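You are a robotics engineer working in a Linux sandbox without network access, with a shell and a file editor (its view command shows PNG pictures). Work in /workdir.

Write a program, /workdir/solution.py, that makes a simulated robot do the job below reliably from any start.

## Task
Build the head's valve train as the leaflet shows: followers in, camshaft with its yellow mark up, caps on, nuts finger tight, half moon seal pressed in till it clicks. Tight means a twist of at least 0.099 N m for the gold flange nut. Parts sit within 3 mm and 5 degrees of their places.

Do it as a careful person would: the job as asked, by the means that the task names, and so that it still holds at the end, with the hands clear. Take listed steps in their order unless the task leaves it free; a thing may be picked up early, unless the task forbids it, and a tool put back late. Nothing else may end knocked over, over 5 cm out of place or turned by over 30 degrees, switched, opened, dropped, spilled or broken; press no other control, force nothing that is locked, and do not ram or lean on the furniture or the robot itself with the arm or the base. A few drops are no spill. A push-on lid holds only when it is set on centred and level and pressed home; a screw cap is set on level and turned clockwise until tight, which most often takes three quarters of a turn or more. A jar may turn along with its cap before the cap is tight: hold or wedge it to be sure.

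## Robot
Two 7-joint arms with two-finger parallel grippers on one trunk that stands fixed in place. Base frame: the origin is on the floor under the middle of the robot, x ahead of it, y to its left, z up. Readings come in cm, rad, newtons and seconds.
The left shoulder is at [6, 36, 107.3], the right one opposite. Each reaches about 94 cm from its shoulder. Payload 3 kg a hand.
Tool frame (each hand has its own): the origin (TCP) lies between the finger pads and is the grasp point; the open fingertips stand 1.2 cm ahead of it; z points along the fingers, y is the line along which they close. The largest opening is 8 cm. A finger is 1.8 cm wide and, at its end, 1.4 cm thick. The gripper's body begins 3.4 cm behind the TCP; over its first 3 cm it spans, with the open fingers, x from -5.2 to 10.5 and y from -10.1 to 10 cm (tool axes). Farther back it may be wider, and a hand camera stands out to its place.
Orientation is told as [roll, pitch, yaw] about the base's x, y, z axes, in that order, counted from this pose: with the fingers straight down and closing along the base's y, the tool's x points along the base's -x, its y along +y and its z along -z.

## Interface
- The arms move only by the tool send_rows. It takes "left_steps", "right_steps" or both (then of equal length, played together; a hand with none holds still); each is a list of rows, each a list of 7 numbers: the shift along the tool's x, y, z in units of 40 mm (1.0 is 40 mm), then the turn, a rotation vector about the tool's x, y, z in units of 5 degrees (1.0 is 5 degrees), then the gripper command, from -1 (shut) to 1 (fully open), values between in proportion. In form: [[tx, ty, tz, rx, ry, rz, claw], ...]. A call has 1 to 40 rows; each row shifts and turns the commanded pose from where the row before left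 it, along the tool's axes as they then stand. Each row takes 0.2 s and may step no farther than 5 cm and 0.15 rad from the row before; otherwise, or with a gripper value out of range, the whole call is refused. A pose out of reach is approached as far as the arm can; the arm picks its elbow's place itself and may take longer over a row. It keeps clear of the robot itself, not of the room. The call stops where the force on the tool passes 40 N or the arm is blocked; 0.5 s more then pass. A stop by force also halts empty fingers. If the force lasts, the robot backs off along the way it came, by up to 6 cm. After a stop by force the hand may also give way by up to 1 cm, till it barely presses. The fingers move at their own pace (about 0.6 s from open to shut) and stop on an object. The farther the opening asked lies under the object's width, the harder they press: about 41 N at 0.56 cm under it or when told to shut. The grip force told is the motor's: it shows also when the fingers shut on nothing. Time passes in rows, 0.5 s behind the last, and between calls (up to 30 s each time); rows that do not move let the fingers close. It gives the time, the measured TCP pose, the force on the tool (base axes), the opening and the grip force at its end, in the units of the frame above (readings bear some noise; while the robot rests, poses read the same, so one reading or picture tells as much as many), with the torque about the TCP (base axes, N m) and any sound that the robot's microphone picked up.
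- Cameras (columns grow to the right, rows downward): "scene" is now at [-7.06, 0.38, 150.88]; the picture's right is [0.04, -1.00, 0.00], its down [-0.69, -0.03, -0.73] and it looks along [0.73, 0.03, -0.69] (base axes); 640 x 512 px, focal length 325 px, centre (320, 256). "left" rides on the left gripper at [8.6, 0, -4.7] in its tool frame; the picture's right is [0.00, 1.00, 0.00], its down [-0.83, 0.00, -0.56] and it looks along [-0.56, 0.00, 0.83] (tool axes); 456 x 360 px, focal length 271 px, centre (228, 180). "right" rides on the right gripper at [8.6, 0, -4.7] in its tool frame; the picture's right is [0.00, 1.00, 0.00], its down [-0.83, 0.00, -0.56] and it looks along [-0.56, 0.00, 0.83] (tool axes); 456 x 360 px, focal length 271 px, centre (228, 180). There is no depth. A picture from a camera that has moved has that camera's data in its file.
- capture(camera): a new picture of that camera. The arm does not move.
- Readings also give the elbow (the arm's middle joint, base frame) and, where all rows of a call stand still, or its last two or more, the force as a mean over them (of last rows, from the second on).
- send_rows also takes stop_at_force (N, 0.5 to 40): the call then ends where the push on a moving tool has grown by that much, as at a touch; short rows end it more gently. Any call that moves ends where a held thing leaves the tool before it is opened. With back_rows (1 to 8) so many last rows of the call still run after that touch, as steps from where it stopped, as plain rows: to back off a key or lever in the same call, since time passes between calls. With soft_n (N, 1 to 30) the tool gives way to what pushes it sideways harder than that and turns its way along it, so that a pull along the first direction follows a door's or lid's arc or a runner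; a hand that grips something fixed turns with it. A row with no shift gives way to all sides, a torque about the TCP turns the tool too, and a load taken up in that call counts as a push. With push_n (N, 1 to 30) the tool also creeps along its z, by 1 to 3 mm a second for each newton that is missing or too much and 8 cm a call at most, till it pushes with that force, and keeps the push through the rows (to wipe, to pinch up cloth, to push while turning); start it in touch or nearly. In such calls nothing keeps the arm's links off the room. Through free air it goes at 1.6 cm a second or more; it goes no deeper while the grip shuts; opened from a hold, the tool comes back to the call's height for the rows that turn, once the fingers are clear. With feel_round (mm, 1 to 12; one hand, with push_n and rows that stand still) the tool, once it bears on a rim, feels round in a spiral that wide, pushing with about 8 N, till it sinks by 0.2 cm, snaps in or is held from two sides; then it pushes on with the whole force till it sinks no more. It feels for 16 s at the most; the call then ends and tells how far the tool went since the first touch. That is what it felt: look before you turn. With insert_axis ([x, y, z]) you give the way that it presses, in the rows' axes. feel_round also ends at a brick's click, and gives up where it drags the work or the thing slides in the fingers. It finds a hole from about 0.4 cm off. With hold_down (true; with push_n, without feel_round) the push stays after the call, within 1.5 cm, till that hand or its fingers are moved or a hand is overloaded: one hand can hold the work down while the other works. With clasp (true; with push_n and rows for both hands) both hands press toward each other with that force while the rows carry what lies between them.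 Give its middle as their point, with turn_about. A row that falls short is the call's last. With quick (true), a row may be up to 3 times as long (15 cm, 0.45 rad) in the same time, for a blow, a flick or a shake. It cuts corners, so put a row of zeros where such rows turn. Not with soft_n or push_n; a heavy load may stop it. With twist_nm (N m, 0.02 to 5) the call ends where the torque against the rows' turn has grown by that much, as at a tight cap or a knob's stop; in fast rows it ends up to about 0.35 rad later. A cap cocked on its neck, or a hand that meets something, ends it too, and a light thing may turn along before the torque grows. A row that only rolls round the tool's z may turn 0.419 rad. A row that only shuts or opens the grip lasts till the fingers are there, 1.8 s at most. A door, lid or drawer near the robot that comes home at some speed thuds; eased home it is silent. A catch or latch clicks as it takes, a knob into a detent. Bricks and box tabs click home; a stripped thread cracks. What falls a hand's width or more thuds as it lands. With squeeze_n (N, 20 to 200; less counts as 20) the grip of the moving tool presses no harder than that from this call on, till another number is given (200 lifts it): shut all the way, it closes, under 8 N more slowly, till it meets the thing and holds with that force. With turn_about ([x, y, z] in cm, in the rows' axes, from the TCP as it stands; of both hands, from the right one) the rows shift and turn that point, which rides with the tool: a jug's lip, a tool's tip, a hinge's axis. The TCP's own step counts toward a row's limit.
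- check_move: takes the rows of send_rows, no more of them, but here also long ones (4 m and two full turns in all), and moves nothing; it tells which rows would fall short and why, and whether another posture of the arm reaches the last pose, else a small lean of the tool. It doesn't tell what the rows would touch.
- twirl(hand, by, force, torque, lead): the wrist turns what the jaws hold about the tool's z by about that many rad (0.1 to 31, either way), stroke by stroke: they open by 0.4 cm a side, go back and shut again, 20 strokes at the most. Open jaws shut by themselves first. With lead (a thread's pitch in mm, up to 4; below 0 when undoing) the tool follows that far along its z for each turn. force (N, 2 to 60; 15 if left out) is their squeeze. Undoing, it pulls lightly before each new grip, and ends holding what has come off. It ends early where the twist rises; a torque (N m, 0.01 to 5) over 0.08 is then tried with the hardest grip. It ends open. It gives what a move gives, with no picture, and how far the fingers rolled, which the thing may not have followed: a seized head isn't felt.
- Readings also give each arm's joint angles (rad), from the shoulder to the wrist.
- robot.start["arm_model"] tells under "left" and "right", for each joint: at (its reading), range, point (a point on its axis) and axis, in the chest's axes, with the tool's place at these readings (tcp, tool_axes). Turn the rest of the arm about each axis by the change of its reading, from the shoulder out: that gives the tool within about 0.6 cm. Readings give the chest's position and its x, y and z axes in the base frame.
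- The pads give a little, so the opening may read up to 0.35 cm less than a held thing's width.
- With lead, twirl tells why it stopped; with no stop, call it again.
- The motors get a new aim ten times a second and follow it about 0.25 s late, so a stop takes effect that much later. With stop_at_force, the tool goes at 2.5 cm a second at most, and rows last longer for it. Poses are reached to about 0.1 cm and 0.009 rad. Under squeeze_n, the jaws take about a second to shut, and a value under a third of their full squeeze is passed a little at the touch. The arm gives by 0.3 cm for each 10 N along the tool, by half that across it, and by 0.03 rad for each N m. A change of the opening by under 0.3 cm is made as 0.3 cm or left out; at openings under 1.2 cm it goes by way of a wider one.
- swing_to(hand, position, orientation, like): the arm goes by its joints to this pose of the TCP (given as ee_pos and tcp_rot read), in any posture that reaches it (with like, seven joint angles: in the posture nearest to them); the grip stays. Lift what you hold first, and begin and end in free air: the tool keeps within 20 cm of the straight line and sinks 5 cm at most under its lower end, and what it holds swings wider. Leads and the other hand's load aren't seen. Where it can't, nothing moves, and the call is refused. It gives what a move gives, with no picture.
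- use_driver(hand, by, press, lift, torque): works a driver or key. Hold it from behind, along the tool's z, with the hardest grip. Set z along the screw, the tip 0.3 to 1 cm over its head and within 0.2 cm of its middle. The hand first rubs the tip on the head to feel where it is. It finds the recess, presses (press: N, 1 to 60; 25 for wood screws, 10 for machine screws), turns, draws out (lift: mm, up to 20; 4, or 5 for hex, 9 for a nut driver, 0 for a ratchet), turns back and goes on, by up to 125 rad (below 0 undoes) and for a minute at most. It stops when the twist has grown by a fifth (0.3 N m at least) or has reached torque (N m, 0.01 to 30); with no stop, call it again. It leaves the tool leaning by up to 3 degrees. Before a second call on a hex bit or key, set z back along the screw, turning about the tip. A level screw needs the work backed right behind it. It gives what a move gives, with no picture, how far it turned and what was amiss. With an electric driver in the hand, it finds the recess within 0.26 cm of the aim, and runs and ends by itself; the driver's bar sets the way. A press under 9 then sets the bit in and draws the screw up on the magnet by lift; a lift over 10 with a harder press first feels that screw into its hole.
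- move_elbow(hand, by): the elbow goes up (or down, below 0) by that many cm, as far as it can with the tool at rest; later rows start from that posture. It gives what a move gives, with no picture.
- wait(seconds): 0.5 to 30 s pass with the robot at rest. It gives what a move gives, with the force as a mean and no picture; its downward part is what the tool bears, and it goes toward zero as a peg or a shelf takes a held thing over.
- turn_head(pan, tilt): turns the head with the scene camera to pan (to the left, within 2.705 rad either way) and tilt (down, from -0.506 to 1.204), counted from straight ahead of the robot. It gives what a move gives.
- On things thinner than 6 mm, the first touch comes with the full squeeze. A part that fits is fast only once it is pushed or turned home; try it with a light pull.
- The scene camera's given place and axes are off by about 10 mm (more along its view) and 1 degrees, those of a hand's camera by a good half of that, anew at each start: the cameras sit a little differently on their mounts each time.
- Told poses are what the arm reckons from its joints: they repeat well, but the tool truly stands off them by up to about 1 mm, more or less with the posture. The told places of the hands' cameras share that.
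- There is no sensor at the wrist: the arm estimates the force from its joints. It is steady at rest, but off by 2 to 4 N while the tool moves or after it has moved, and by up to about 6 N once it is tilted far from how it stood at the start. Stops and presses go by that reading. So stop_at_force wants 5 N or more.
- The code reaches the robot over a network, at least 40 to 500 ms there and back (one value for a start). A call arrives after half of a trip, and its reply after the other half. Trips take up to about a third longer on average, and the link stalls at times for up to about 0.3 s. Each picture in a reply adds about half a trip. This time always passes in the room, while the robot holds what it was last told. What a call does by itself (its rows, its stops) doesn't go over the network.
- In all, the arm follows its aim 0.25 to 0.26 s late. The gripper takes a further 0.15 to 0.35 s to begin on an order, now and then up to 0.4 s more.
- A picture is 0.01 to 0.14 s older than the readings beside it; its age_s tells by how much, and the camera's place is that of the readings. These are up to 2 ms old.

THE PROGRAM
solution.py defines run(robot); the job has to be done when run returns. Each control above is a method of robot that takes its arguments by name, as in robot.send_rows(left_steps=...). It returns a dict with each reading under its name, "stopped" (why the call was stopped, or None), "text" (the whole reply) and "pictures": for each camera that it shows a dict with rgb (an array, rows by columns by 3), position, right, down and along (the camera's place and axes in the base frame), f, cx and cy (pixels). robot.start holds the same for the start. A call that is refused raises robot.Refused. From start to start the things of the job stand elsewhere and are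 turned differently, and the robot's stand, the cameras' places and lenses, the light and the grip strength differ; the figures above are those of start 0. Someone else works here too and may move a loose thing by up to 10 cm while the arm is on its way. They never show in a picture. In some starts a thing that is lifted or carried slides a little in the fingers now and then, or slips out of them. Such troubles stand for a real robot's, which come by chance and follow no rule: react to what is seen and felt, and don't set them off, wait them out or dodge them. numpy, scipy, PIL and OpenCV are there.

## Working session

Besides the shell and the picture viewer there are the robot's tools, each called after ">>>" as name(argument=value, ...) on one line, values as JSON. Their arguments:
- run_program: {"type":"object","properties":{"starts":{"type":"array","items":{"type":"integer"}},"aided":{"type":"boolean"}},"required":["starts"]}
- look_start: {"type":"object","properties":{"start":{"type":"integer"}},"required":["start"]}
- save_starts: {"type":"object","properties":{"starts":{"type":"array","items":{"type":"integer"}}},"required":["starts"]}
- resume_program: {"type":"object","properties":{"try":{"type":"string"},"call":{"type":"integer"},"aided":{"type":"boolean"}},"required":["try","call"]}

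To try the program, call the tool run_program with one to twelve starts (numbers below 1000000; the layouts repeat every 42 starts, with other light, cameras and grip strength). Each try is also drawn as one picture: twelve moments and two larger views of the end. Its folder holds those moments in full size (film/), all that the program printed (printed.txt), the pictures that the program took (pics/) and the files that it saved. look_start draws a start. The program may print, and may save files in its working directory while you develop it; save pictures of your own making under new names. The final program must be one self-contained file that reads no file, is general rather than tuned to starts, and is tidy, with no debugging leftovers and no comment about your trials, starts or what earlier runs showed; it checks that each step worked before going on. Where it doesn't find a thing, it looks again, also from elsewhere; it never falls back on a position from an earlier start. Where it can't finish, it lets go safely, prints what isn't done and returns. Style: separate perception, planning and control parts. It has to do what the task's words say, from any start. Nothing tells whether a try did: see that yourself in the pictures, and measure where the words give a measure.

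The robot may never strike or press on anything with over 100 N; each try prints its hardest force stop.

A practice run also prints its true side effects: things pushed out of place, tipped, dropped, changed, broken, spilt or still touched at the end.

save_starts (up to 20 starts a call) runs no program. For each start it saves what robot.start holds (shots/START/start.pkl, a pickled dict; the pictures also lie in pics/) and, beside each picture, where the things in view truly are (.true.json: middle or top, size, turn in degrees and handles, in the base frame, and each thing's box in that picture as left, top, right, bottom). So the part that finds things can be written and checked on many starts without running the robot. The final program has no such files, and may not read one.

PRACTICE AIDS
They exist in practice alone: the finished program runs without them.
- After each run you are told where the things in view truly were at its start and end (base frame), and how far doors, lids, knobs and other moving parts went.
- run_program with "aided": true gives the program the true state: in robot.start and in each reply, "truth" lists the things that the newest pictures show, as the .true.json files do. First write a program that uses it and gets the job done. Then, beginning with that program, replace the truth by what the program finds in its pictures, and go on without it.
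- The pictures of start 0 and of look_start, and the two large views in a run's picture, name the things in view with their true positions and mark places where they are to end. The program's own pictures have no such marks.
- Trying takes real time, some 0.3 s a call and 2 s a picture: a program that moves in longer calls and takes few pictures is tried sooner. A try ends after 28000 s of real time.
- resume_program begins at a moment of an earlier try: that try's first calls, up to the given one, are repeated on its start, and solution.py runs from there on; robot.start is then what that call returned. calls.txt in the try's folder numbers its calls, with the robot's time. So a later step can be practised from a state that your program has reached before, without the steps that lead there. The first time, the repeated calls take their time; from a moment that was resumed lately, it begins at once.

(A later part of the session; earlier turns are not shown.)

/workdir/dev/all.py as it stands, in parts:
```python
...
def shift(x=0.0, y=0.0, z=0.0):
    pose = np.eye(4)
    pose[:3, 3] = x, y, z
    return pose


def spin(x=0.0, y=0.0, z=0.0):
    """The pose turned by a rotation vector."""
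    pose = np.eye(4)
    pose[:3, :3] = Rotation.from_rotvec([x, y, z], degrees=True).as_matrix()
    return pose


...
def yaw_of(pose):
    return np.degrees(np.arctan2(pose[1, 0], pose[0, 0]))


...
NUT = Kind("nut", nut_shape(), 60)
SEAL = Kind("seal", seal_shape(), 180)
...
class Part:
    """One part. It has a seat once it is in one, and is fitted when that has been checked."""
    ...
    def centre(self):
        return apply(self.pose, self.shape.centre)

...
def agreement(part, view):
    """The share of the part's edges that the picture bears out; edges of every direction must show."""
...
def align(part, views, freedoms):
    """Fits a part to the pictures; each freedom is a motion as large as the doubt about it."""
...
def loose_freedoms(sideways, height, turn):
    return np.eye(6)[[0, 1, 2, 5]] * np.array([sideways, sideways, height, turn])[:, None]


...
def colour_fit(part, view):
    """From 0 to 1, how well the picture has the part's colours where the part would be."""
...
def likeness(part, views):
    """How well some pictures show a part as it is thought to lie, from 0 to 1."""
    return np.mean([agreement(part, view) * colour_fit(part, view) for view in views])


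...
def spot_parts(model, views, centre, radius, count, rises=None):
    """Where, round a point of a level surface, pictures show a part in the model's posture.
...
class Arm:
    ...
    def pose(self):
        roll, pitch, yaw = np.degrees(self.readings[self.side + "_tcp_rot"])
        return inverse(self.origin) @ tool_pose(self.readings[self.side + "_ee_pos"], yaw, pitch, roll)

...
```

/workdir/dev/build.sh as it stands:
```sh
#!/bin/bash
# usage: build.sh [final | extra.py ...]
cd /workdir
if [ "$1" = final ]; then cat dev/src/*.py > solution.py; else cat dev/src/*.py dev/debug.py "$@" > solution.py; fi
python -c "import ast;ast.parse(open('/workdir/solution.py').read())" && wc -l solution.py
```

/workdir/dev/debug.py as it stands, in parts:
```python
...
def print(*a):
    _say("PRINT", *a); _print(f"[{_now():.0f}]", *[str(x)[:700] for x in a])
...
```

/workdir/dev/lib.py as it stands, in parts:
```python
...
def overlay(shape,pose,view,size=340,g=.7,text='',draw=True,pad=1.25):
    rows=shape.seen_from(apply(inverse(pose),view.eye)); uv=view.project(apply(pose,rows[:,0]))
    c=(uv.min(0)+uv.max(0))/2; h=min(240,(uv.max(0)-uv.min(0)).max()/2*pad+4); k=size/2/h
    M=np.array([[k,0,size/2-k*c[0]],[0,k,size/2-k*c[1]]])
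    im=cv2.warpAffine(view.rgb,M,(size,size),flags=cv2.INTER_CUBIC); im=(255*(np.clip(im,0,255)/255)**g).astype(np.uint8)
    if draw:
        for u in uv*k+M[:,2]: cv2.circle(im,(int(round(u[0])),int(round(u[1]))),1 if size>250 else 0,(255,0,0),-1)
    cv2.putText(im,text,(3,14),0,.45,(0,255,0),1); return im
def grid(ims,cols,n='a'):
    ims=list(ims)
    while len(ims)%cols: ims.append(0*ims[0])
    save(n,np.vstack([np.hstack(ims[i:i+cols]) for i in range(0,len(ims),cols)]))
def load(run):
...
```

```bash
cd /workdir; cat dev/lib.py dev/resume.py dev/ed.py dev/lg.sh; sed -n 1,200p dev/debug.py | head -150
```

```text
import sys,glob,pickle,json,os
_src=''.join(open(f).read() for f in sorted(glob.glob('/workdir/dev/src/*.py')))
exec(compile(_src,'/workdir/dev/all.py','exec'))
open('/workdir/dev/all.py','w').write(_src)
np.set_printoptions(precision=3,suppress=True,linewidth=170)
def save(n,im): cv2.imwrite(f"/workdir/view/{n}.png",np.clip(np.ascontiguousarray(im[...,::-1]),0,255).astype(np.uint8) if im.ndim==3 else im)
def camview(p):
    T=np.eye(4); T[:3,:3]=Rotation.from_matrix(np.stack([p['right'],p['down'],p['along']],1)).as_matrix(); T[:3,3]=p['position']
    return View(p,T,np.eye(4),99)
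def overlay(shape,pose,view,size=340,g=.7,text='',draw=True,pad=1.25):
    rows=shape.seen_from(apply(inverse(pose),view.eye)); uv=view.project(apply(pose,rows[:,0]))
    c=(uv.min(0)+uv.max(0))/2; h=min(240,(uv.max(0)-uv.min(0)).max()/2*pad+4); k=size/2/h
    M=np.array([[k,0,size/2-k*c[0]],[0,k,size/2-k*c[1]]])
    im=cv2.warpAffine(view.rgb,M,(size,size),flags=cv2.INTER_CUBIC); im=(255*(np.clip(im,0,255)/255)**g).astype(np.uint8)
    if draw:
        for u in uv*k+M[:,2]: cv2.circle(im,(int(round(u[0])),int(round(u[1]))),1 if size>250 else 0,(255,0,0),-1)
    cv2.putText(im,text,(3,14),0,.45,(0,255,0),1); return im
def grid(ims,cols,n='a'):
    ims=list(ims)
    while len(ims)%cols: ims.append(0*ims[0])
    save(n,np.vstack([np.hstack(ims[i:i+cols]) for i in range(0,len(ims),cols)]))
def load(run):
    import glob as _g
    d=sorted(_g.glob(f'/workdir/runs/{run:03d}_*'))[0] if isinstance(run,int) else '/workdir/runs/'+run
    L=pickle.load(open(d+'/log.pkl','rb')); L['dir']=d
    class _V:
        def __init__(s): s.c={}
        def __len__(s): return len(L['views'])
        def __getitem__(s,i):
            if i not in s.c:
                r=dict(L['views'][i])
                if 'rgb' not in r: r['rgb']=cv2.imread(f'{d}/v{i}.png')[...,::-1]
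                v=View(r,r['tool'],r['mount'],r['gap']); v.rec=r; v.number=i; s.c[i]=v
            return s.c[i]
    L['V']=_V()
    return L
KINDS={k.name:k for k in (FOLLOWER,CAMSHAFT,CAP,NUT,SEAL)}
def tri(*obs):
    A=np.zeros((3,3)); b=np.zeros(3); rays=[]
    for v,u,w in obs:
        d=(v.tool@v.mount)[:3,:3]@np.r_[(np.array([u,w])-v.middle)/v.focal,1]; d/=np.linalg.norm(d); P=np.eye(3)-np.outer(d,d); A+=P; b+=P@v.eye; rays.append((P,v.eye))
    x=np.linalg.solve(A,b); return x.round(2),[round(float(np.linalg.norm(P@(x-e))),2) for P,e in rays]
def restore(run,snap):
    L=load(run); S=L['snaps'][snap]; s=int(run.split('start')[1])%42
    class R: start=pickle.load(open(f'/workdir/shots/{s}/start.pkl','rb'))
    job=Job(R()); b=job.bench; un=lambda l:[Part(KINDS[n],p,cradled=c,fitted=f,seat=None if not k or k[0] is None else FITS[KINDS[n]].seats[k[0]]) for n,p,c,f,*k in l]
    b.parts,b.taken,b.rest=un(S['parts']),un(S['taken']),S['rest']; b.surveys=[(job.arms[L['V'][i].rec['side']=='right'],L['V'][i]) for i in S['surveys'] if i is not None]
    for a,d in zip(job.arms,S['arms']): a.__dict__.update(d)
    return job,L
def _t(T):
    e=Rotation.from_matrix((T@FINGERS_DOWN)[:3,:3]).as_euler("ZYX",degrees=True); return f"({T[0,3]:.1f} {T[1,3]:.1f} {T[2,3]:.1f}|{e[0]:.0f} {e[1]:.0f} {e[2]:.0f})"
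def spotmap(V,relief):
    s=bare_spots(V,relief); im=np.zeros((361,361,3))
    for v in V:
        c,p,sh=v.plan(np.array([0,0,BENCH_Z]),45,4); im[sh]=c[sh]
    im=255*(im/255)**.7
    k=np.round((s[:,:2]+45)*4).astype(int); im[k[:,1],k[:,0]]=im[k[:,1],k[:,0]]*.5+[0,120,0]; return im
"""python dev/resume.py RUN SNAP count [extra.py..] -> builds solution.py that goes on from that snapshot's knowledge"""
exec(open('/workdir/dev/lib.py').read())
import base64,subprocess
L=load(sys.argv[1]); S=dict(L['snaps'][int(sys.argv[2])]); count=int(sys.argv[3])
S['views']=[dict({k:L['views'][i][k] for k in ('f','cx','cy','tool','mount','gap','side')},png=base64.b64encode(open(f"{L['dir']}/v{i}.png",'rb').read()).decode()) for i in S['surveys'] if i is not None]
open('/workdir/dev/x_resume.py','w').write(f'''
import base64 as _b64, json as _js
_S = _js.loads({json.dumps(S,default=lambda a:a.tolist())!r})
_K = {{k.name: k for k in FITS}}
def _build(self):
    b = self.bench; un = lambda l: [Part(_K[n], np.array(p), cradled=c, fitted=f, seat=None if k is None else FITS[_K[n]].seats[k]) for n, p, c, f, k in l]
    b.parts, b.taken, b.rest = un(_S["parts"]), un(_S["taken"]), np.array(_S["rest"])
    self.done = [_K[n] for n in _S["done"]]
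    for a, d in zip(self.arms, _S["arms"]):
        a.origin, a.mount, a.parked = np.array(d["origin"]), np.array(d["mount"]), False
        a.aim, a.opening = a.pose, max(a.gap, 0.0)
    for v in _S["views"]:
        v["rgb"] = cv2.imdecode(np.frombuffer(_b64.b64decode(v["png"]), np.uint8), 1)[..., ::-1]
        b.surveys.append((self.arms[v["side"] == "right"], View(v, np.array(v["tool"]), np.array(v["mount"]), v["gap"])))
    if "_first" in globals(): _first(self)
    for kind, seat in [(k, s) for k, f in FITS.items() for s in f.seats][len(self.done):][:{count}]:
        self.fit(kind, seat); self.done.append(kind)
Job.build = _build
''')
subprocess.run(['/workdir/dev/build.sh','dev/x_resume.py']+sys.argv[4:]); print('snapshot at call',S['call'],S['kind'])
import re
def sub(f,a,b):
    import glob
    p=glob.glob('/workdir/dev/src/'+f+'*')[0]; s=open(p).read(); assert s.count(a)==1,(f,s.count(a),a); open(p,'w').write(s.replace(a,b))
def redef(f,name,new,indent=0):
    """replace def/class `name` (at given indent) by new text"""
    import glob
    p=glob.glob('/workdir/dev/src/'+f+'*')[0]; L=open(p).read().split('\n'); pad=' '*indent
    idx=[i for i,l in enumerate(L) if re.match(pad+r'(def|class) '+name+r'\b',l)]; assert len(idx)==1,(name,idx)
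    i=idx[0]; j=i+1
    while j<len(L) and (not L[j].strip() or L[j].startswith(pad+' ')): j+=1
    while not L[j-1].strip(): j-=1
    while L[i-1].startswith(pad+'@'): i-=1
    if new: L[i:j]=new.strip('\n').split('\n')
    else:
        while j<len(L) and not L[j].strip(): j+=1
        del L[i:j]
    open(p,'w').write('\n'.join(L))
#!/bin/bash
# lg.sh RUN t0 t1 [width]
awk -v a=$2 -v b=$3 '{s=$0; gsub(/[\[\]]/," ",s); split(s,f," "); if (f[1]+0>=a && f[1]+0<=b) print}' /workdir/runs/$1/log.txt | sed 's/  */ /g; s/ q .*//; s/; the commanded pose.*//; s/ cpu .*//; s/follower/F/g; s/camshaft/CS/g; s/\(\.[0-9]\)[0-9]\+\([ |)]\)/\1\2/g; s/-0\.0\([ )]\)/0\1/g; s/\([ (]\)0\.0\([ )]\)/\10\2/g' | grep -v -e '> grasp' -e 'newcomers' | cut -c1-${4:-190}


# ---- DEV WRAPPER (not part of the final file) ----
import pickle as _pk, time as _tm, traceback as _tb
np.set_printoptions(precision=2, suppress=True, linewidth=200)
_LOG = []
_STATE = {"job": None, "ctx": []}
def _now():
    j = _STATE["job"]
    return j.arms[0].readings.get("time", 0) if j else 0
def _say(*a):
    _print(f"[{_now():7.1f}]", "  " * len(_STATE["ctx"]), *a, flush=True, file=_FILE)
_print, _FILE = print, open("log.txt", "w")
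def print(*a):
    _say("PRINT", *a); _print(f"[{_now():.0f}]", *[str(x)[:700] for x in a])
def _p(T):
    e = Rotation.from_matrix(T[:3, :3]).as_euler("ZYX", degrees=True)
    return f"({T[0,3]:.2f} {T[1,3]:.2f} {T[2,3]:.2f} | {e[0]:.1f} {e[1]:.1f} {e[2]:.1f})"
def _t(T):
    return _p(T @ FINGERS_DOWN)
def _fmt(a):
    if isinstance(a, Part): return f"{a.kind.name}{_p(a.pose)}"
    if isinstance(a, Kind): return a.name
    if isinstance(a, Arm): return a.side
    if isinstance(a, Leg): return f"Leg[{a.arm.side} take{_t(a.take)} leave{_t(a.leave)} last={a.last} w={a.grip.width} cost={a.cost:.2f}]"
    if isinstance(a, Hold): return "hold" + _p(a.pose)
    if isinstance(a, str): return a[:20].replace("\n", " ")
    if isinstance(a, View): return f"view{getattr(a,'number','?')}"
    if isinstance(a, np.ndarray) and a.shape == (4, 4): return _p(a)
    if isinstance(a, (list, tuple)): return "[" + ", ".join(_fmt(x) for x in a) + "]"
    if isinstance(a, (float, np.floating)): return f"{a:.3f}"
    return str(a)[:120]
def _trace(cls, name, args=True, result=True):
    f = getattr(cls, name)
    def g(self, *a, **k):
        _say(">", name, " ".join(_fmt(x) for x in a) if args and name not in ("plan", "grasp", "seen") else "") if name not in ("plan", "seen") else None
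        _STATE["ctx"].append(name); c = _tm.process_time()
        try:
            r = f(self, *a, **k)
        finally:
            _STATE["ctx"].pop()
        if result and r is not None: _say("<", name, _fmt(r), f"cpu {_tm.process_time()-c:.1f}")
        return r
    setattr(cls, name, g)
_TRUE = {"cam follower": "follower", "new camshaft": "camshaft", "cam cap": "cap", "gold flange nut": "nut", "half moon seal": "seal"}
def _look(self):
    reply = self.robot.capture(camera=self.side)
    pic = reply["pictures"][self.side]
    v = View(pic, self.pose, self.mount, self.gap); v.number = len(_LOG); v.truth = reply.get("truth")
    j = _STATE["job"]
    cv2.imwrite(f"v{len(_LOG)}.png", np.ascontiguousarray(pic["rgb"][..., ::-1]))
    _LOG.append(dict(f=pic["f"], cx=pic["cx"], cy=pic["cy"], tool=self.pose, mount=self.mount, origin=self.origin,
                     side=self.side, truth=reply.get("truth"), ctx=list(_STATE["ctx"]), time=_now(), gap=self.gap,
                     parts=[(p.kind.name, p.pose.copy(), p.fitted) for p in j.bench.parts], rest=j.bench.rest))
    near = ""
    if v.truth:
        tcp = (self.origin @ self.pose)[:3, 3]
        ts = [t for t in v.truth if t["name"] in _TRUE]
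        if ts:
            t = min(ts, key=lambda t: np.linalg.norm(t["centre"] - tcp))
            if np.linalg.norm(t["centre"] - tcp) < 12:
                near = f"true {_TRUE[t['name']]} head {apply(inverse(self.origin), t['centre'])} tool {apply(inverse(self.origin @ self.pose), t['centre'])} yaw {t.get('yaw')} tilt {t.get('tilt')}"
    _say(f"look {v.number} {self.side} {_t(self.pose)}", near, "q", np.round(self.readings[self.side + "_joint angles"], 1) if not near else "")
    return v
Arm.look = _look
def _link5(self):
    m = self.robot.start["arm_model"][self.side]; J = [dict(point=p, axis=a, at=t) for p, a, t in zip(m["point"], m["axis"], m["at"])]
    q = self.readings[self.side + "_joint angles"]; T = np.eye(4)
    for j, a in list(zip(J, q))[:5]:
        p = np.array(j["point"], float); T = T @ shift(*p) @ spin(*np.degrees(a - j["at"]) * np.array(j["axis"])) @ shift(*-p)
    w = apply(T, J[5]["point"]); ax = T[:3, :3] @ np.array(J[5]["axis"]) * np.sign(J[5]["axis"][1]) * -self.sign
    C = inverse(self.origin) @ shift(*self.readings["chest position"])
    return apply(C, w), C[:3, :3] @ ax
def _rack(self):
    w, ax = _link5(self)
    pts = apply(inverse(RACK_POSE), [w + k * ax for k in (0, 4, 8)])
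    d = np.linalg.norm(np.maximum(np.c_[-1 - pts[:, 0], -1 - pts[:, 1], pts[:, 2] - 16.5], 0), axis=1).min() - 5.5
    if d < 3 and not np.allclose(self.origin, np.eye(4)): _say("RACK", self.side, f"{d:.1f}", "wrist", w, "model", wrist_at(self, self.pose), "left", ax)
_play = Arm.play
def _play2(self, steps, **o):
    _STATE["calls"] = _STATE.get("calls", 0) + (len(steps) + 39) // 40
    try:
        r = _play(self, steps, **o)
    finally:
        R = self.readings; s = self.side
        snd = [l for l in R.get("text", "").split("\n") if any(w in l.lower() for w in ("sound", "hear", "click", "snap", "thud", "crack", "microphone"))]
        _rack(self)
        q = R[s + "_joint angles"]; odd = bool(self.contorted)
        if odd != _STATE.get("odd" + s, False): _STATE["odd" + s] = odd; _say("POSTURE", s, "odd" if odd else "fine", q, _t(self.pose))
        if not R["stopped"] and "push_n" not in o and self.off_aim(): _say("OFF AIM", _t(self.aim), _t(self.pose), R[s + "_joint angles"], R[s + "_ft_force"])
        if o or R["stopped"] or snd or VERBOSE or _STATE["ctx"][-1:] == ["run_down"]:
            _say(f"#{_STATE['calls'] + len(_LOG)}", s, len(steps), {k: v for k, v in o.items() if k != "insert_axis"}, _t(self.pose), "gap", self.gap, "F", R[s + "_ft_force"], *(["T", R[s + "_ft_torque"]] if _STATE["ctx"][-1:] == ["run_down"] else []), "|", (R["stopped"] or "").replace("the force on the tool changed by as much as was asked", "TOUCH").replace("stopped in ", "")[:150], snd or "")
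    return r
Arm.play = _play2
VERBOSE = False
_swing = Arm.swing_home
def _swing2(self):
    q = self.readings[self.side + "_joint angles"]; _STATE["calls"] = _STATE.get("calls", 0) + 1
    _swing(self); _say("SWING", self.side, q, "->", self.readings[self.side + "_joint angles"], self.readings["stopped"])
Arm.swing_home = _swing2
for _c, _ns in [(Bench, "find_camshaft find_head calibrate survey search measure measure_camshaft recover inspect newcomers roll"), (Hold, "seen"), (Arm, "press"), (Job, "plan grasp set_down insert feel_seat true_up roll_back move run_down press_home fit put_back")]:
    for _n in _ns.split():
        if hasattr(_c, _n): _trace(_c, _n)
_likeness = likeness
def likeness(part, views):
    r = _likeness(part, views)
    if (r > 0.7 * LIKENESS[part.kind] or _STATE["ctx"][-1:] in (["measure"], ["measure_camshaft"])) and not _STATE.get("quiet"):
        _say("likeness", _fmt(part), _fmt(views), f"{r:.2f}")
    return r
_clearest = clearest
def clearest(parts, views):
    _STATE["quiet"] = True
    try: return _clearest(parts, views)
    finally: _STATE["quiet"] = False
_mark = mark_angle
def mark_angle(pose, view):
    r = _mark(pose, view)
    if _STATE["ctx"][-1:] == ["true_up"]: _say("mark", _p(pose), r)
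    return r
_solve = Calibration.solve
def _solve2(self):
    _solve(self); _say("calib", len(self.sightings), [len(s[1]) for s in self.sightings], "head", _p(self.head), "mount", _p(inverse(CAMERA_MOUNT) @ self.mount), f"misfit {self.misfit:.3f}")
Calibration.solve = _solve2
_SNAPS = []
_fit = Job.fit
def _pack(p): return (p.kind.name, p.pose.copy(), p.cradled, p.fitted, None if p.seat is None else [s is p.seat for s in FITS[p.kind].seats].index(True))
def _fit2(self, kind, seat):
    b = self.bench; call = _STATE.get("calls", 0) + len(_LOG)
    _SNAPS.append(dict(call=call, kind=kind.name, done=[k.name for k in self.done], parts=[_pack(p) for p in b.parts], taken=[_pack(p) for p in b.taken], rest=b.rest,
                       surveys=[getattr(v, "number", None) for _, v in b.surveys], arms=[dict(origin=a.origin, mount=a.mount, aim=a.aim, opening=a.opening, parked=a.parked) for a in self.arms]))
    _say("SNAP", len(_SNAPS) - 1, "call", call)
    return _fit(self, kind, seat)
Job.fit = _fit2
_init = Job.__init__
def _init2(self, robot):
    _init(self, robot); _STATE["job"] = self
Job.__init__ = _init2
_run = run
def run(robot):
    try:
        _run(robot)
    except Exception:
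        print(_tb.format_exc())
    finally:
        j = _STATE["job"]
        _pk.dump(dict(snaps=_SNAPS, views=_LOG, origins=[a.origin for a in j.arms], mounts=[a.mount for a in j.arms],
                      parts=[(p.kind.name, p.pose, p.fitted) for p in j.bench.parts], rest=j.bench.rest), open("log.pkl", "wb"))
        _say("END cpu", _tm.process_time())
_lift = Arm.lift_elbow
def _lift2(self):
```

```bash
cd /workdir; grep -n "SNAP 14\|flats" runs/043_start110/log.txt | head -5; awk '/SNAP 14/{f=1} f{print; n++} n>70{exit}' runs/043_start110/log.txt | cut -c1-230
```

```text
1015:[ 2727.3]  SNAP 14 call 890
1046:[ 2773.9]    PRINT the fingers did not get the nut by its flats
1054:[ 2784.4]    PRINT the fingers did not get the nut by its flats
1062:[ 2794.8]    PRINT the fingers did not get the nut by its flats
1070:[ 2805.3]    PRINT the fingers did not get the nut by its flats
[ 2727.3]  SNAP 14 call 890
[ 2727.3]  > fit nut (2.40 9.60 2.00 | 0.0 0.0 0.0)
[ 2727.3]    < plan [nut(-16.27 -23.10 -10.36 | 39.5 0.0 0.0), Leg[left take(-16.27 -23.10 -8.63 | -20.5 -19.0 0.0) leave(2.40 9.60 4.43 | -60.0 -19.0 0.0) last=True w=1.3 cost=1.37]] cpu 0.0
[ 2727.3]    > measure nut(-16.27 -23.10 -10.36 | 39.5 0.0 0.0) Leg[left take(-16.27 -23.10 -8.63 | -20.5 -19.0 0.0) leave(2.40 9.60 4.43 | -60.0 -19.0 0.0) last=True w=1.3 cost=1.37]
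[ 2732.1]      look 227 left (-22.60 -23.14 -3.30 | -179.7 32.1 0.5) true nut head [-16.01 -22.95 -10.78] tool [ 1.61 -0.24  9.84] yaw -90.0 tilt 0 q 
[ 2738.1]      look 228 left (-16.24 -23.11 -5.10 | -20.5 -19.1 0.1) true nut head [-16.01 -22.95 -10.78] tool [1.71 0.22 5.42] yaw -90.0 tilt 0 q 
[ 2738.1]      likeness nut(-16.08 -22.96 -11.19 | 98.1 0.8 0.8) [view227, view228] 0.47
[ 2738.1]      likeness nut(-16.07 -22.95 -11.20 | 90.9 0.0 0.0) [view227, view228] 0.46
[ 2738.1]      likeness nut(-16.07 -22.95 -11.20 | 90.9 0.0 0.0) [view227] 0.57
[ 2738.1]      likeness nut(-16.07 -22.95 -11.20 | 90.9 0.0 0.0) [view228] 0.36
[ 2738.1]    < plan [nut(-16.07 -22.95 -11.20 | 90.9 0.0 0.0), Leg[left take(-16.07 -22.95 -9.51 | -29.1 -15.0 0.0) leave(2.40 9.60 4.39 | -60.0 -15.0 0.0) last=True w=1.3 cost=1.55]] cpu 0.0
[ 2738.1]    > move nut(-16.07 -22.95 -11.20 | 90.9 0.0 0.0) Leg[left take(-16.07 -22.95 -9.51 | -29.1 -15.0 0.0) leave(2.40 9.60 4.39 | -60.0 -15.0 0.0) last=True w=1.3 cost=1.55]
[ 2738.1]      > grasp 
[ 2743.9]        #897 left 5 {'stop_at_force': 9} (-16.06 -22.93 -9.52 | -29.2 -15.0 0.0) gap 2.61 F [0.1, -0.9, -1.6] |  
[ 2745.6]        #898 left 3 {'squeeze_n': 60} (-16.04 -22.92 -9.50 | -29.0 -15.0 0.1) gap 1.39 F [0.1, -0.9, -1.5] |  
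[ 2745.6]      < grasp (0.45 0.00 1.64 | 180.0 -15.0 180.0) cpu 0.0
[ 2745.6]      look 229 left (-16.04 -22.92 -9.50 | -29.0 -15.0 0.1) true nut head [-16.01 -22.95 -10.68] tool [ 0.27 -0.01  1.15] yaw -90.0 tilt 0 q 
[ 2745.6]      < seen [(0.46 0.01 1.63 | 180.0 -15.9 180.0), 0.339] cpu 0.0
[ 2747.8]      > insert hold(0.45 0.00 1.64 | 180.0 -15.0 180.0) (2.40 9.60 2.70 | -60.0 0.0 0.0)
[ 2754.6]        look 230 left (2.50 9.54 5.69 | -60.1 -15.0 -0.3) true nut head [2.52 9.48 4.42] tool [ 0.27 -0.01  1.24] yaw -121.0 tilt 0 q 
[ 2754.6]        < seen [(0.47 0.01 1.63 | 180.0 -16.6 180.0), 0.354] cpu 0.0
[ 2754.6]        < seen [(0.47 0.01 1.62 | 180.0 -16.8 180.0), 0.348] cpu 0.0
[ 2754.6]        < seen [(0.49 0.02 1.63 | 180.0 -18.4 180.0), 0.345] cpu 0.0
[ 2758.6]        #904 left 8 {'stop_at_force': 6} (2.44 9.58 4.52 | -60.2 -14.9 0.0) gap 1.39 F [0.6, -0.1, -1.2] | row 7 (left hand): TOUCH; the commanded pose now lies on the row's line, as far along as the tool got 
[ 2761.9]    > run_down nut(2.40 9.60 2.70 | -60.0 0.0 0.0)
[ 2765.6]      #907 left 14 {} (2.48 9.60 6.32 | 0.1 -10.1 -0.2) gap 2.18 F [-0.2, -1.9, -3.5] T [0.1, 0.06, -0.03] |  
[ 2766.9]      #908 left 3 {} (2.37 9.59 5.34 | 0.1 -10.1 -0.2) gap 2.18 F [0.8, -1.8, -3.7] T [0.37, 0.13, -0.24] |  
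[ 2769.1]      #909 left 7 {'stop_at_force': 9} (2.39 9.62 4.33 | 0.1 -10.1 -0.2) gap 2.18 F [-0.8, -1.7, -2.8] T [0.0, -0.08, -0.11] |  
[ 2770.8]      #910 left 3 {'squeeze_n': 60} (2.41 9.60 4.36 | 0.0 -10.1 0.3) gap 1.42 F [-0.1, -2.3, -2.0] T [0.11, -0.08, -0.08] |  
[ 2772.4]      #911 left 2 {} (2.41 9.60 4.36 | 0.0 -10.1 0.3) gap 2.21 F [-0.6, -1.9, -2.5] T [0.13, -0.07, -0.09] |  
[ 2773.9]      #912 left 4 {} (2.37 9.56 7.38 | 0.0 -10.1 0.3) gap 2.21 F [-1.4, -0.9, -2.1] T [0.11, 0.06, -0.36] |  
[ 2773.9]    PRINT the fingers did not get the nut by its flats
[ 2773.9]    > run_down nut(2.40 9.60 2.70 | -60.0 0.0 0.0)
[ 2776.1]      #913 left 7 {} (2.41 9.62 6.34 | 0.1 -10.0 -0.2) gap 2.21 F [-1.2, -1.0, -1.5] T [-0.05, -0.12, -0.12] |  
[ 2777.5]      #914 left 3 {} (2.37 9.65 5.34 | 0.1 -10.0 -0.2) gap 2.21 F [-1.3, -1.2, -1.0] T [-0.04, 0.23, -0.12] |  
[ 2779.7]      #915 left 7 {'stop_at_force': 9} (2.42 9.61 4.35 | -0.0 -10.0 0.3) gap 2.21 F [-1.2, -1.8, -1.7] T [0.11, -0.03, -0.02] |  
[ 2781.4]      #916 left 3 {'squeeze_n': 60} (2.42 9.59 4.35 | -0.0 -10.0 0.3) gap 1.42 F [-1.1, -2.5, -2.0] T [0.07, -0.09, -0.06] |  
[ 2782.8]      #917 left 2 {} (2.43 9.59 4.35 | -0.0 -10.0 0.3) gap 2.21 F [-1.1, -1.6, -2.0] T [0.12, -0.08, -0.05] |  
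[ 2784.4]      #918 left 4 {} (2.40 9.59 7.40 | -0.0 -10.0 0.3) gap 2.21 F [-1.3, -0.4, -3.3] T [0.06, -0.03, -0.06] |  
[ 2784.4]    PRINT the fingers did not get the nut by its flats
[ 2784.4]    > run_down nut(2.40 9.60 2.70 | -60.0 0.0 0.0)
[ 2786.6]      #919 left 7 {} (2.41 9.60 6.34 | -0.0 -10.0 0.3) gap 2.21 F [-0.3, -0.2, -1.9] T [0.06, 0.14, -0.11] |  
[ 2788.0]      #920 left 3 {} (2.34 9.64 5.30 | 0.2 -10.0 -0.2) gap 2.21 F [-0.2, 0.0, -2.4] T [0.04, 0.21, -0.15] |  
[ 2790.0]      #921 left 6 {'stop_at_force': 9} (2.44 9.62 4.34 | 0.1 -10.0 -0.2) gap 2.21 F [-0.6, -0.1, -0.7] T [0.14, 0.07, -0.07] |  
[ 2791.8]      #922 left 3 {'squeeze_n': 60} (2.43 9.59 4.36 | 0.0 -10.0 0.3) gap 1.42 F [-0.8, -2.0, -0.5] T [0.18, 0.05, -0.03] |  
[ 2793.2]      #923 left 2 {} (2.43 9.61 4.37 | 0.1 -10.0 -0.2) gap 2.21 F [-0.4, -1.0, -1.1] T [0.1, 0.16, 0.02] |  
[ 2794.8]      #924 left 4 {} (2.41 9.63 7.40 | 0.1 -10.0 -0.2) gap 2.21 F [-1.4, -1.5, -2.6] T [0.14, -0.06, -0.12] |  
[ 2794.8]    PRINT the fingers did not get the nut by its flats
[ 2794.8]    > run_down nut(2.40 9.60 2.70 | -60.0 0.0 0.0)
[ 2796.9]      #925 left 7 {} (2.39 9.59 6.37 | 0.1 -10.1 0.3) gap 2.21 F [-1.2, -1.1, -2.5] T [0.13, 0.11, 0.02] |  
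[ 2798.4]      #926 left 3 {} (2.39 9.58 5.34 | 0.1 -10.0 0.3) gap 2.21 F [-0.7, -0.7, -4.4] T [0.08, -0.04, -0.13] |  
[ 2800.6]      #927 left 7 {'stop_at_force': 9} (2.37 9.61 4.32 | -0.4 -10.1 -0.2) gap 2.21 F [-1.6, -0.9, -3.7] T [0.0, -0.07, -0.16] |  
[ 2802.2]      #928 left 3 {'squeeze_n': 60} (2.37 9.60 4.33 | -0.4 -10.1 -0.2) gap 1.42 F [-1.4, -1.7, -3.4] T [0.05, -0.03, -0.14] |  
[ 2803.8]      #929 left 2 {} (2.37 9.60 4.33 | -0.4 -10.1 -0.2) gap 2.21 F [-1.3, -1.0, -3.6] T [0.02, -0.02, -0.14] |  
[ 2805.3]      #930 left 4 {} (2.38 9.57 7.36 | -0.4 -10.1 -0.2) gap 2.21 F [0.1, -0.9, -4.4] T [0.11, 0.24, -0.18] |  
[ 2805.3]    PRINT the fingers did not get the nut by its flats
[ 2805.3]    > run_down nut(2.40 9.60 2.70 | -60.0 0.0 0.0)
[ 2807.5]      #931 left 7 {} (2.39 9.65 6.38 | 0.2 -10.1 -0.2) gap 2.21 F [-0.4, -0.5, -3.9] T [-0.05, 0.08, -0.22] |  
[ 2808.9]      #932 left 3 {} (2.42 9.67 5.29 | 0.1 -9.6 0.3) gap 2.21 F [-0.2, -2.0, -2.6] T [0.14, 0.07, -0.09] |  
[ 2810.8]      #933 left 6 {'stop_at_force': 9} (2.45 9.58 4.38 | 0.1 -10.1 0.3) gap 2.21 F [-0.8, -2.7, -2.7] T [0.22, 0.04, -0.03] |  
[ 2812.8]      #934 left 3 {'squeeze_n': 60} (2.45 9.60 4.38 | 0.2 -10.1 -0.2) gap 1.42 F [-0.4, -2.2, -2.8] T [0.12, 0.14, -0.14] |  
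[ 2814.4]      #935 left 2 {} (2.45 9.60 4.38 | 0.2 -10.1 -0.2) gap 2.21 F [-0.2, -2.3, -2.9] T [0.11, 0.12, -0.14] |  
[ 2816.0]      #936 left 4 {} (2.44 9.55 7.30 | 0.2 -10.1 -0.2) gap 2.21 F [-0.7, -1.9, -2.5] T [-0.05, 0.09, 0.02] |  
[ 2816.0]    PRINT the fingers did not get the nut by its flats
[ 2816.0]    > run_down nut(2.40 9.60 2.70 | -60.0 0.0 0.0)
[ 2818.2]      #937 left 7 {} (2.39 9.62 6.39 | -0.2 -10.0 0.2) gap 2.21 F [0.4, -2.2, -1.9] T [0.18, 0.12, 0.09] |  
[ 2819.7]      #938 left 3 {} (2.42 9.56 5.31 | -0.2 -10.0 0.2) gap 2.21 F [-0.6, -1.8, -2.9] T [0.22, 0.03, 0.04] |  
[ 2821.6]      #939 left 6 {'stop_at_force': 9} (2.34 9.55 4.39 | -0.2 -10.0 0.2) gap 2.21 F [-0.8, -3.0, -3.3] T [0.32, 0.08, 0.01] |  
[ 2823.4]      #940 left 3 {'squeeze_n': 60} (2.35 9.58 4.38 | -0.1 -10.0 -0.3) gap 1.42 F [-0.3, -2.3, -2.7] T [0.34, -0.01, -0.09] |  
[ 2825.2]      #941 left 2 {} (2.35 9.58 4.38 | -0.1 -10.0 -0.3) gap 2.21 F [-0.6, -2.4, -2.7] T [0.33, -0.05, -0.09] |  
[ 2826.7]      #942 left 4 {} (2.36 9.59 7.35 | -0.1 -10.0 -0.3) gap 2.21 F [-0.6, -1.1, -2.2] T [0.02, 0.13, -0.06] |  
```

```bash
cd /workdir; grep -n "squeeze_n': 60\|true nut\|> move nut" runs/043_start110/log.txt | awk -F: '$1>760 && $1<1050' | cut -c1-200 | sed 's/  */ /g' | grep -v "^.*look.*-3\.[0-9]* |" | head -50
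```

```text
853:[ 2051.0] look 162 left (-5.12 -4.95 7.05 | -150.2 4.9 0.0) true nut head [-2.42 -0. 2.52] tool [ 4.39 -2.96 4.93] yaw -151.0 tilt 0 q 
970:[ 2582.4] > move nut(-15.92 -27.45 -11.28 | 58.3 0.0 0.0) Leg[right take(-15.92 -27.45 -9.55 | 58.3 19.0 0.0) leave(-2.40 9.60 4.43 | 180.0 19.0 0.0) last=True w=1.3 cost=1.12]
973:[ 2589.7] #851 right 3 {'squeeze_n': 60} (-15.91 -27.50 -9.53 | 58.5 18.9 0.2) gap 1.25 F [0.8, -1.2, 0.8] | 
988:[ 2625.1] #864 left 3 {'squeeze_n': 60} (-2.41 9.62 4.14 | -0.1 -0.1 -0.2) gap 1.25 F [-1.5, 1.1, -1.2] T [0.11, -0.01, -0.15] | 
1020:[ 2738.1] look 228 left (-16.24 -23.11 -5.10 | -20.5 -19.1 0.1) true nut head [-16.01 -22.95 -10.78] tool [1.71 0.22 5.42] yaw -90.0 tilt 0 q 
1026:[ 2738.1] > move nut(-16.07 -22.95 -11.20 | 90.9 0.0 0.0) Leg[left take(-16.07 -22.95 -9.51 | -29.1 -15.0 0.0) leave(2.40 9.60 4.39 | -60.0 -15.0 0.0) last=True w=1.3 cost=1.55]
1029:[ 2745.6] #898 left 3 {'squeeze_n': 60} (-16.04 -22.92 -9.50 | -29.0 -15.0 0.1) gap 1.39 F [0.1, -0.9, -1.5] | 
1031:[ 2745.6] look 229 left (-16.04 -22.92 -9.50 | -29.0 -15.0 0.1) true nut head [-16.01 -22.95 -10.68] tool [ 0.27 -0.01 1.15] yaw -90.0 tilt 0 q 
1034:[ 2754.6] look 230 left (2.50 9.54 5.69 | -60.1 -15.0 -0.3) true nut head [2.52 9.48 4.42] tool [ 0.27 -0.01 1.24] yaw -121.0 tilt 0 q 
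1043:[ 2770.8] #910 left 3 {'squeeze_n': 60} (2.41 9.60 4.36 | 0.0 -10.1 0.3) gap 1.42 F [-0.1, -2.3, -2.0] T [0.11, -0.08, -0.08] | 
```

```bash
cd /workdir; cat > /tmp/a.py <<'E'
exec(open('dev/lib.py').read())
L=load('043_start110'); V=L['V']
P=lambda y: shift(-16.07,-22.95,-11.2)@spin(z=y)
ims=[overlay(NUT.shape,P(y),V[i],draw=d,text=f'{i} {y}') for i in (227,228) for y,d in ((90.9,0),(90.9,1),(60.9,1))]
grid(ims,3)
for y in range(30,91,5): print(y,[round(likeness(align(Part(NUT,P(y)),[V[227],V[228]],loose_freedoms(.1,.2,1)),[V[i]]),2) for i in (227,228)])
print(yaw_of(L['origins'][0]))
E
python - < /tmp/a.py
```

```text
30 [np.float64(0.58), np.float64(0.35)]
35 [np.float64(0.58), np.float64(0.34)]
40 [np.float64(0.58), np.float64(0.37)]
45 [np.float64(0.61), np.float64(0.39)]
50 [np.float64(0.61), np.float64(0.43)]
55 [np.float64(0.62), np.float64(0.45)]
60 [np.float64(0.65), np.float64(0.46)]
65 [np.float64(0.64), np.float64(0.45)]
70 [np.float64(0.63), np.float64(0.43)]
75 [np.float64(0.61), np.float64(0.4)]
80 [np.float64(0.6), np.float64(0.37)]
85 [np.float64(0.58), np.float64(0.35)]
90 [np.float64(0.57), np.float64(0.35)]
0.21640930229897762
```

View /workdir/view/a.png

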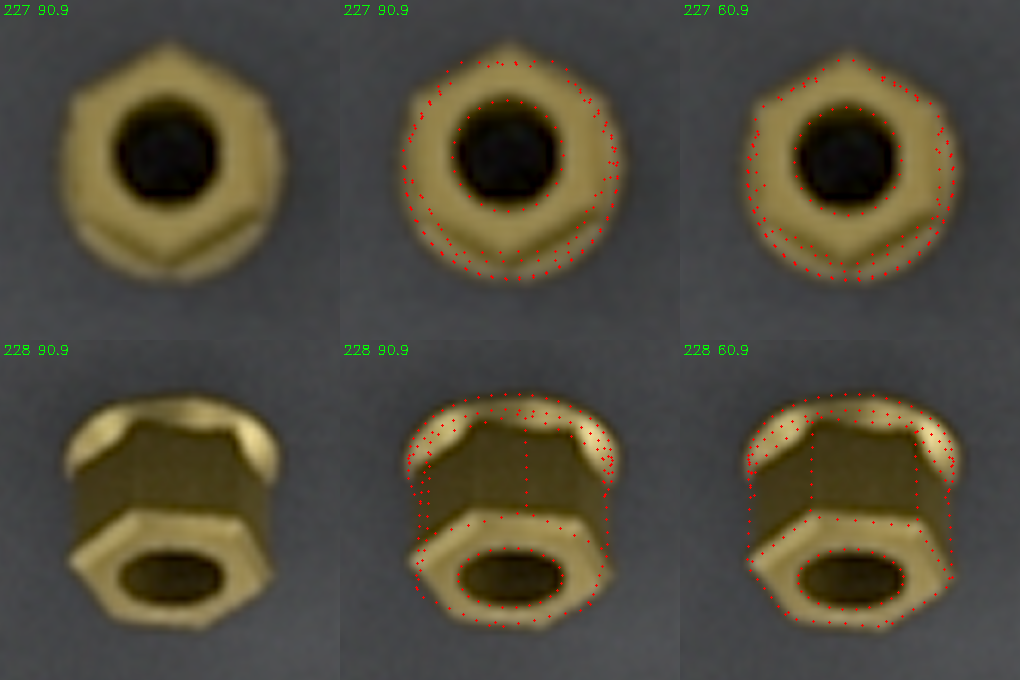

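```bash
cd /workdir; awk '/SNAP 17/{f=1} f{print; n++} n>62{exit}' runs/043_start105/log.txt | sed 's/  */ /g; s/ q .*//' | cut -c1-210
```

```text
[ 2190.4] SNAP 17 call 696
[ 2190.4] > fit seal (0.00 15.20 0.00 | 0.0 0.0 0.0)
[ 2190.4] > search seal
[ 2190.4] > survey [5, -26, -11.450]
[ 2197.2] look 98 right (-0.38 -16.85 5.34 | 120.0 41.9 0.2) true cap head [ 0.02 -9.67 1.01] tool [-7.37 -3.94 -0.81] yaw -89.0 tilt 0
[ 2197.2] < survey view98 cpu 0.1
[ 2197.2] > newcomers seal view98 -11.450 0.180
[ 2197.2] likeness seal(10.12 -24.95 -9.12 | 1.0 0.0 0.0) [view98] 0.27
[ 2197.2] likeness seal(10.20 -24.68 -9.37 | 1.0 0.0 0.0) [view98] 0.22
[ 2197.2] likeness seal(9.17 -23.76 -10.70 | 11.8 0.0 0.0) [view98] 0.19
[ 2197.2] likeness seal(13.15 -22.93 -10.00 | 92.4 0.0 0.0) [view98] 0.16
[ 2197.2] < newcomers [seal(10.12 -24.95 -9.12 | 1.0 0.0 0.0), seal(9.17 -23.76 -10.70 | 11.8 0.0 0.0)] cpu 3.0
[ 2197.2] < plan [seal(10.12 -24.95 -9.12 | 1.0 0.0 0.0), Leg[right take(10.12 -24.95 -8.55 | 1.0 -18.0 12.0) leave(-14.57 -21.23 -8.82 | 60.0 -18.0 12.0) last=False w=1.3 cost=11.67]] cpu 1.0
[ 2197.2] > measure seal(10.12 -24.95 -9.12 | 1.0 0.0 0.0) Leg[right take(10.12 -24.95 -8.55 | 1.0 -18.0 12.0) leave(-14.57 -21.23 -8.82 | 60.0 -18.0 12.0) last=False w=1.3 cost=11.67]
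[ 2204.5] look 99 right (6.48 -18.71 5.34 | 119.8 32.1 0.0) true cap head [ 0.02 -9.67 1.01] tool [-11.67 1.1 -2.22] yaw -89.0 tilt 0
[ 2211.1] look 100 right (10.14 -24.93 -4.99 | 0.9 -18.0 11.9) true seal head [ 10.27 -24.81 -10.39] tool [ 1.54 -0.95 5.09] yaw -88.0 tilt 0
[ 2211.1] likeness seal(10.31 -24.76 -9.44 | 2.0 -0.7 -0.8) [view99, view100] 0.44
[ 2211.1] likeness seal(10.28 -24.77 -9.41 | 2.1 0.0 0.0) [view99, view100] 0.45
[ 2211.1] likeness seal(10.28 -24.77 -9.41 | 2.1 0.0 0.0) [view99] 0.46
[ 2211.1] likeness seal(10.28 -24.77 -9.41 | 2.1 0.0 0.0) [view100] 0.45
[ 2211.1] < plan [seal(10.28 -24.77 -9.41 | 2.1 0.0 0.0), Leg[right take(10.28 -24.77 -8.84 | 176.1 18.0 -12.0) leave(-14.57 -21.23 -8.82 | 54.0 18.0 -12.0) last=False w=1.3 cost=12.43]] cpu 1.3
[ 2211.1] > move seal(10.28 -24.77 -9.41 | 2.1 0.0 0.0) Leg[right take(10.28 -24.77 -8.84 | 176.1 18.0 -12.0) leave(-14.57 -21.23 -8.82 | 54.0 18.0 -12.0) last=False w=1.3 cost=12.43]
[ 2211.1] > grasp 
[ 2225.3] #705 right 5 {'stop_at_force': 9} (10.31 -24.73 -8.85 | 176.1 18.0 -12.1) gap 2.58 F [0.5, -0.9, 1.3] | 
[ 2227.4] #706 right 3 {'squeeze_n': 25} (10.31 -24.74 -8.82 | 176.1 18.0 -12.1) gap 1.19 F [0.5, -0.8, 1.1] | 
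[ 2227.4] < grasp (-0.21 0.11 0.54 | 177.7 18.8 -169.3) cpu 0.1
[ 2227.4] look 101 right (10.31 -24.74 -8.82 | 176.1 18.0 -12.1) true seal head [ 10.27 -24.51 -10.19] tool [-0.48 0.05 1.31] yaw -89.0 tilt 16
[ 2227.4] < seen [(-0.17 0.05 0.38 | 177.7 18.1 -169.3), 0.163] cpu 0.0
[ 2229.6] > set_down hold(-0.21 0.11 0.54 | 177.7 18.8 -169.3) (-14.57 -21.23 -9.39 | 60.0 0.0 0.0)
[ 2236.6] look 102 right (-14.52 -21.23 -6.65 | 53.9 17.9 -12.2) true seal head [-14.22 -21.42 -7.99] tool [-0.43 -0.08 1.31] yaw 149.0 tilt 16
[ 2236.6] < seen [(-0.20 0.04 0.44 | 177.7 17.4 -169.3), 0.185] cpu 0.0
[ 2236.6] < seen [(-0.15 0.03 0.34 | 177.7 18.9 -169.3), 0.212] cpu 0.0
[ 2236.6] < seen [(-0.13 0.03 0.34 | 177.7 19.9 -169.4), 0.215] cpu 0.0
[ 2241.5] #712 right 20 {'stop_at_force': 6} (-14.58 -21.21 -8.97 | 54.0 18.2 -11.8) gap 1.19 F [-0.5, 0.3, 1.2] | row 11 (right hand): TOUCH; the commanded pose now lies on the row's line, as far along as the 
[ 2244.7] < plan [seal(-14.56 -21.19 -9.55 | 59.9 0.1 0.2), Leg[left take(-14.68 -21.11 -8.78 | -30.0 -14.8 -0.1) leave(0.00 15.35 1.38 | -90.0 -15.0 0.0) last=True w=3.35 cost=0.99]] cpu 0.0
[ 2244.7] > measure seal(-14.56 -21.19 -9.55 | 59.9 0.1 0.2) Leg[left take(-14.68 -21.11 -8.78 | -30.0 -14.8 -0.1) leave(0.00 15.35 1.38 | -90.0 -15.0 0.0) last=True w=3.35 cost=0.99]
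[ 2261.8] look 103 left (-20.75 -21.25 -4.21 | -179.7 32.2 0.0) true seal head [-13.8 -21.58 -10.52] tool [2.52 0.36 9.04] yaw 148.0 tilt 0
[ 2267.6] look 104 left (-14.55 -21.12 -5.35 | -30.1 -15.0 0.0) true seal head [-13.8 -21.58 -10.52] tool [ 0.48 -0.02 5.22] yaw 148.0 tilt 0
[ 2267.6] likeness seal(-15.96 -20.84 -10.53 | 92.0 12.4 1.0) [view103, view104] 0.20
[ 2267.6] likeness seal(-15.96 -20.85 -10.59 | 91.2 0.1 0.2) [view103, view104] 0.23
[ 2267.6] likeness seal(-15.96 -20.85 -10.59 | 91.2 0.1 0.2) [view103] 0.28
[ 2267.6] likeness seal(-15.96 -20.85 -10.59 | 91.2 0.1 0.2) [view104] 0.18
[ 2267.6] < plan [seal(-15.96 -20.85 -10.59 | 91.2 0.1 0.2), Leg[left take(-16.11 -20.85 -9.82 | -178.7 14.8 0.1) leave(-0.00 15.05 1.38 | -90.0 15.0 0.0) last=True w=3.35 cost=1.28]] cpu 0.0
[ 2267.6] > move seal(-15.96 -20.85 -10.59 | 91.2 0.1 0.2) Leg[left take(-16.11 -20.85 -9.82 | -178.7 14.8 0.1) leave(-0.00 15.05 1.38 | -90.0 15.0 0.0) last=True w=3.35 cost=1.28]
[ 2267.6] > grasp 
[ 2278.4] #723 left 5 {'stop_at_force': 9} (-16.15 -20.91 -9.77 | -178.8 14.5 0.3) gap 4.59 F [0.8, 0.8, 1.5] | 
[ 2281.4] #724 left 3 {'squeeze_n': 25} (-16.14 -20.90 -9.76 | -178.8 14.5 0.3) gap 0.0 F [0.7, 0.7, 1.5] | 
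[ 2284.6] PRINT the fingers did not get the seal properly
[ 2284.6] > recover seal [-16.06 -20.88 -5.3 ] [[-15.96 -20.85 -11.43]]
[ 2284.6] > inspect seal [-15.96 -20.85 -11.43]
[ 2287.2] look 105 left (-23.30 -25.12 -2.37 | -150.1 42.1 0.3)
[ 2304.7] look 106 right (-12.33 -27.17 -6.18 | -60.1 41.9 -0.1) true seal head [-14.02 -21.43 -10.49] tool [1.46 1.42 7.09] yaw 148.0 tilt 0
[ 2312.5] look 107 right (-19.67 -14.42 -6.19 | 120.0 41.9 -0.1) true seal head [-14.02 -21.43 -10.49] tool [ 3.75 -1.37 9.14] yaw 148.0 tilt 0
[ 2316.8] look 108 right (-18.75 -20.83 -2.86 | 179.9 5.3 0.1) true seal head [-14.02 -21.43 -10.49] tool [4. 0.57 8.04] yaw 148.0 tilt 0
[ 2321.1] look 109 right (-19.63 -14.57 -6.21 | 120.0 42.2 -0.1) true seal head [-14.02 -21.43 -10.49] tool [ 3.6 -1.41 9.05] yaw 148.0 tilt 0
[ 2321.1] likeness seal(-14.02 -21.38 -9.64 | 58.5 0.0 0.0) [view105, view106, view107, view108, view109] 0.25
[ 2321.1] likeness seal(-14.02 -21.38 -9.64 | 58.5 0.0 0.0) [view105, view106, view107, view108, view109] 0.25
[ 2321.1] likeness seal(-15.00 -20.24 -11.51 | 41.5 0.0 90.0) [view105, view106, view107, view108, view109] 0.19
[ 2321.1] likeness seal(-14.96 -20.26 -11.49 | 58.7 0.0 90.0) [view105, view106, view107, view108, view109] 0.18
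[ 2321.1] likeness seal(-14.02 -21.39 -9.66 | 58.5 -0.3 1.6) [view105, view106, view107, view108, view109] 0.26
[ 2321.1] likeness seal(-14.03 -21.38 -9.65 | 58.3 1.2 0.9) [view105, view106, view107, view108, view109] 0.25
[ 2321.1] likeness seal(-14.98 -20.25 -11.42 | 40.5 -5.5 81.8) [view105, view106, view107, view108, view109] 0.20
[ 2321.1] likeness seal(-15.00 -20.28 -11.40 | 60.5 3.2 80.1) [view105, view106, view107, view108, view109] 0.20
```

```bash
cd /workdir; cat > /tmp/a.py <<'E'
exec(open('dev/lib.py').read())
L=load('043_start105'); V=L['V']
T=shift(-13.8,-21.5,-9.62)@spin(z=58.5); F=shift(-15.96,-20.85,-10.59)@spin(z=91.2)
ims=[overlay(SEAL.shape,P,V[i],draw=d,text=f'{i}',pad=2.2,g=.5) for i in (103,104) for P,d in ((T,0),(T,1),(F,1))]
grid(ims,3)
a=align(Part(SEAL,T),[V[103],V[104]],loose_freedoms(.3,.3,5)); print(a.pose[:3,3],yaw_of(a.pose),[(agreement(a,V[i]),colour_fit(a,V[i])) for i in (103,104)])
g=Part(SEAL,shift(-14.56,-21.19,-9.55)@spin(z=59.9))
for p in spot_parts(g,[V[103]],np.r_[g.centre[:2],g.foot],2,4): print(p.pose[:3,3],yaw_of(p.pose),likeness(p,[V[103],V[104]]))
for p in spot_parts(g,[V[103],V[104]],np.r_[g.centre[:2],g.foot],2,4): print('both',p.pose[:3,3],yaw_of(p.pose),likeness(p,[V[103],V[104]]))
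E
python - < /tmp/a.py
```

```text
[-13.847 -21.543  -9.356] 58.10574309602784 [(np.float64(0.09626266471576662), np.True_), (np.float64(0.32316612972794445), np.True_)]
[-15.893 -20.968  -9.55 ] 88.02248312158552 0.14719473795366017
[-13.893 -21.746  -9.55 ] -124.33448049009048 0.11968474626223012
both [-13.782 -21.634  -9.55 ] 59.9 0.15466064727924062
both [-16.004 -20.301  -9.55 ] 95.05310390198191 0.12255076338512959
```

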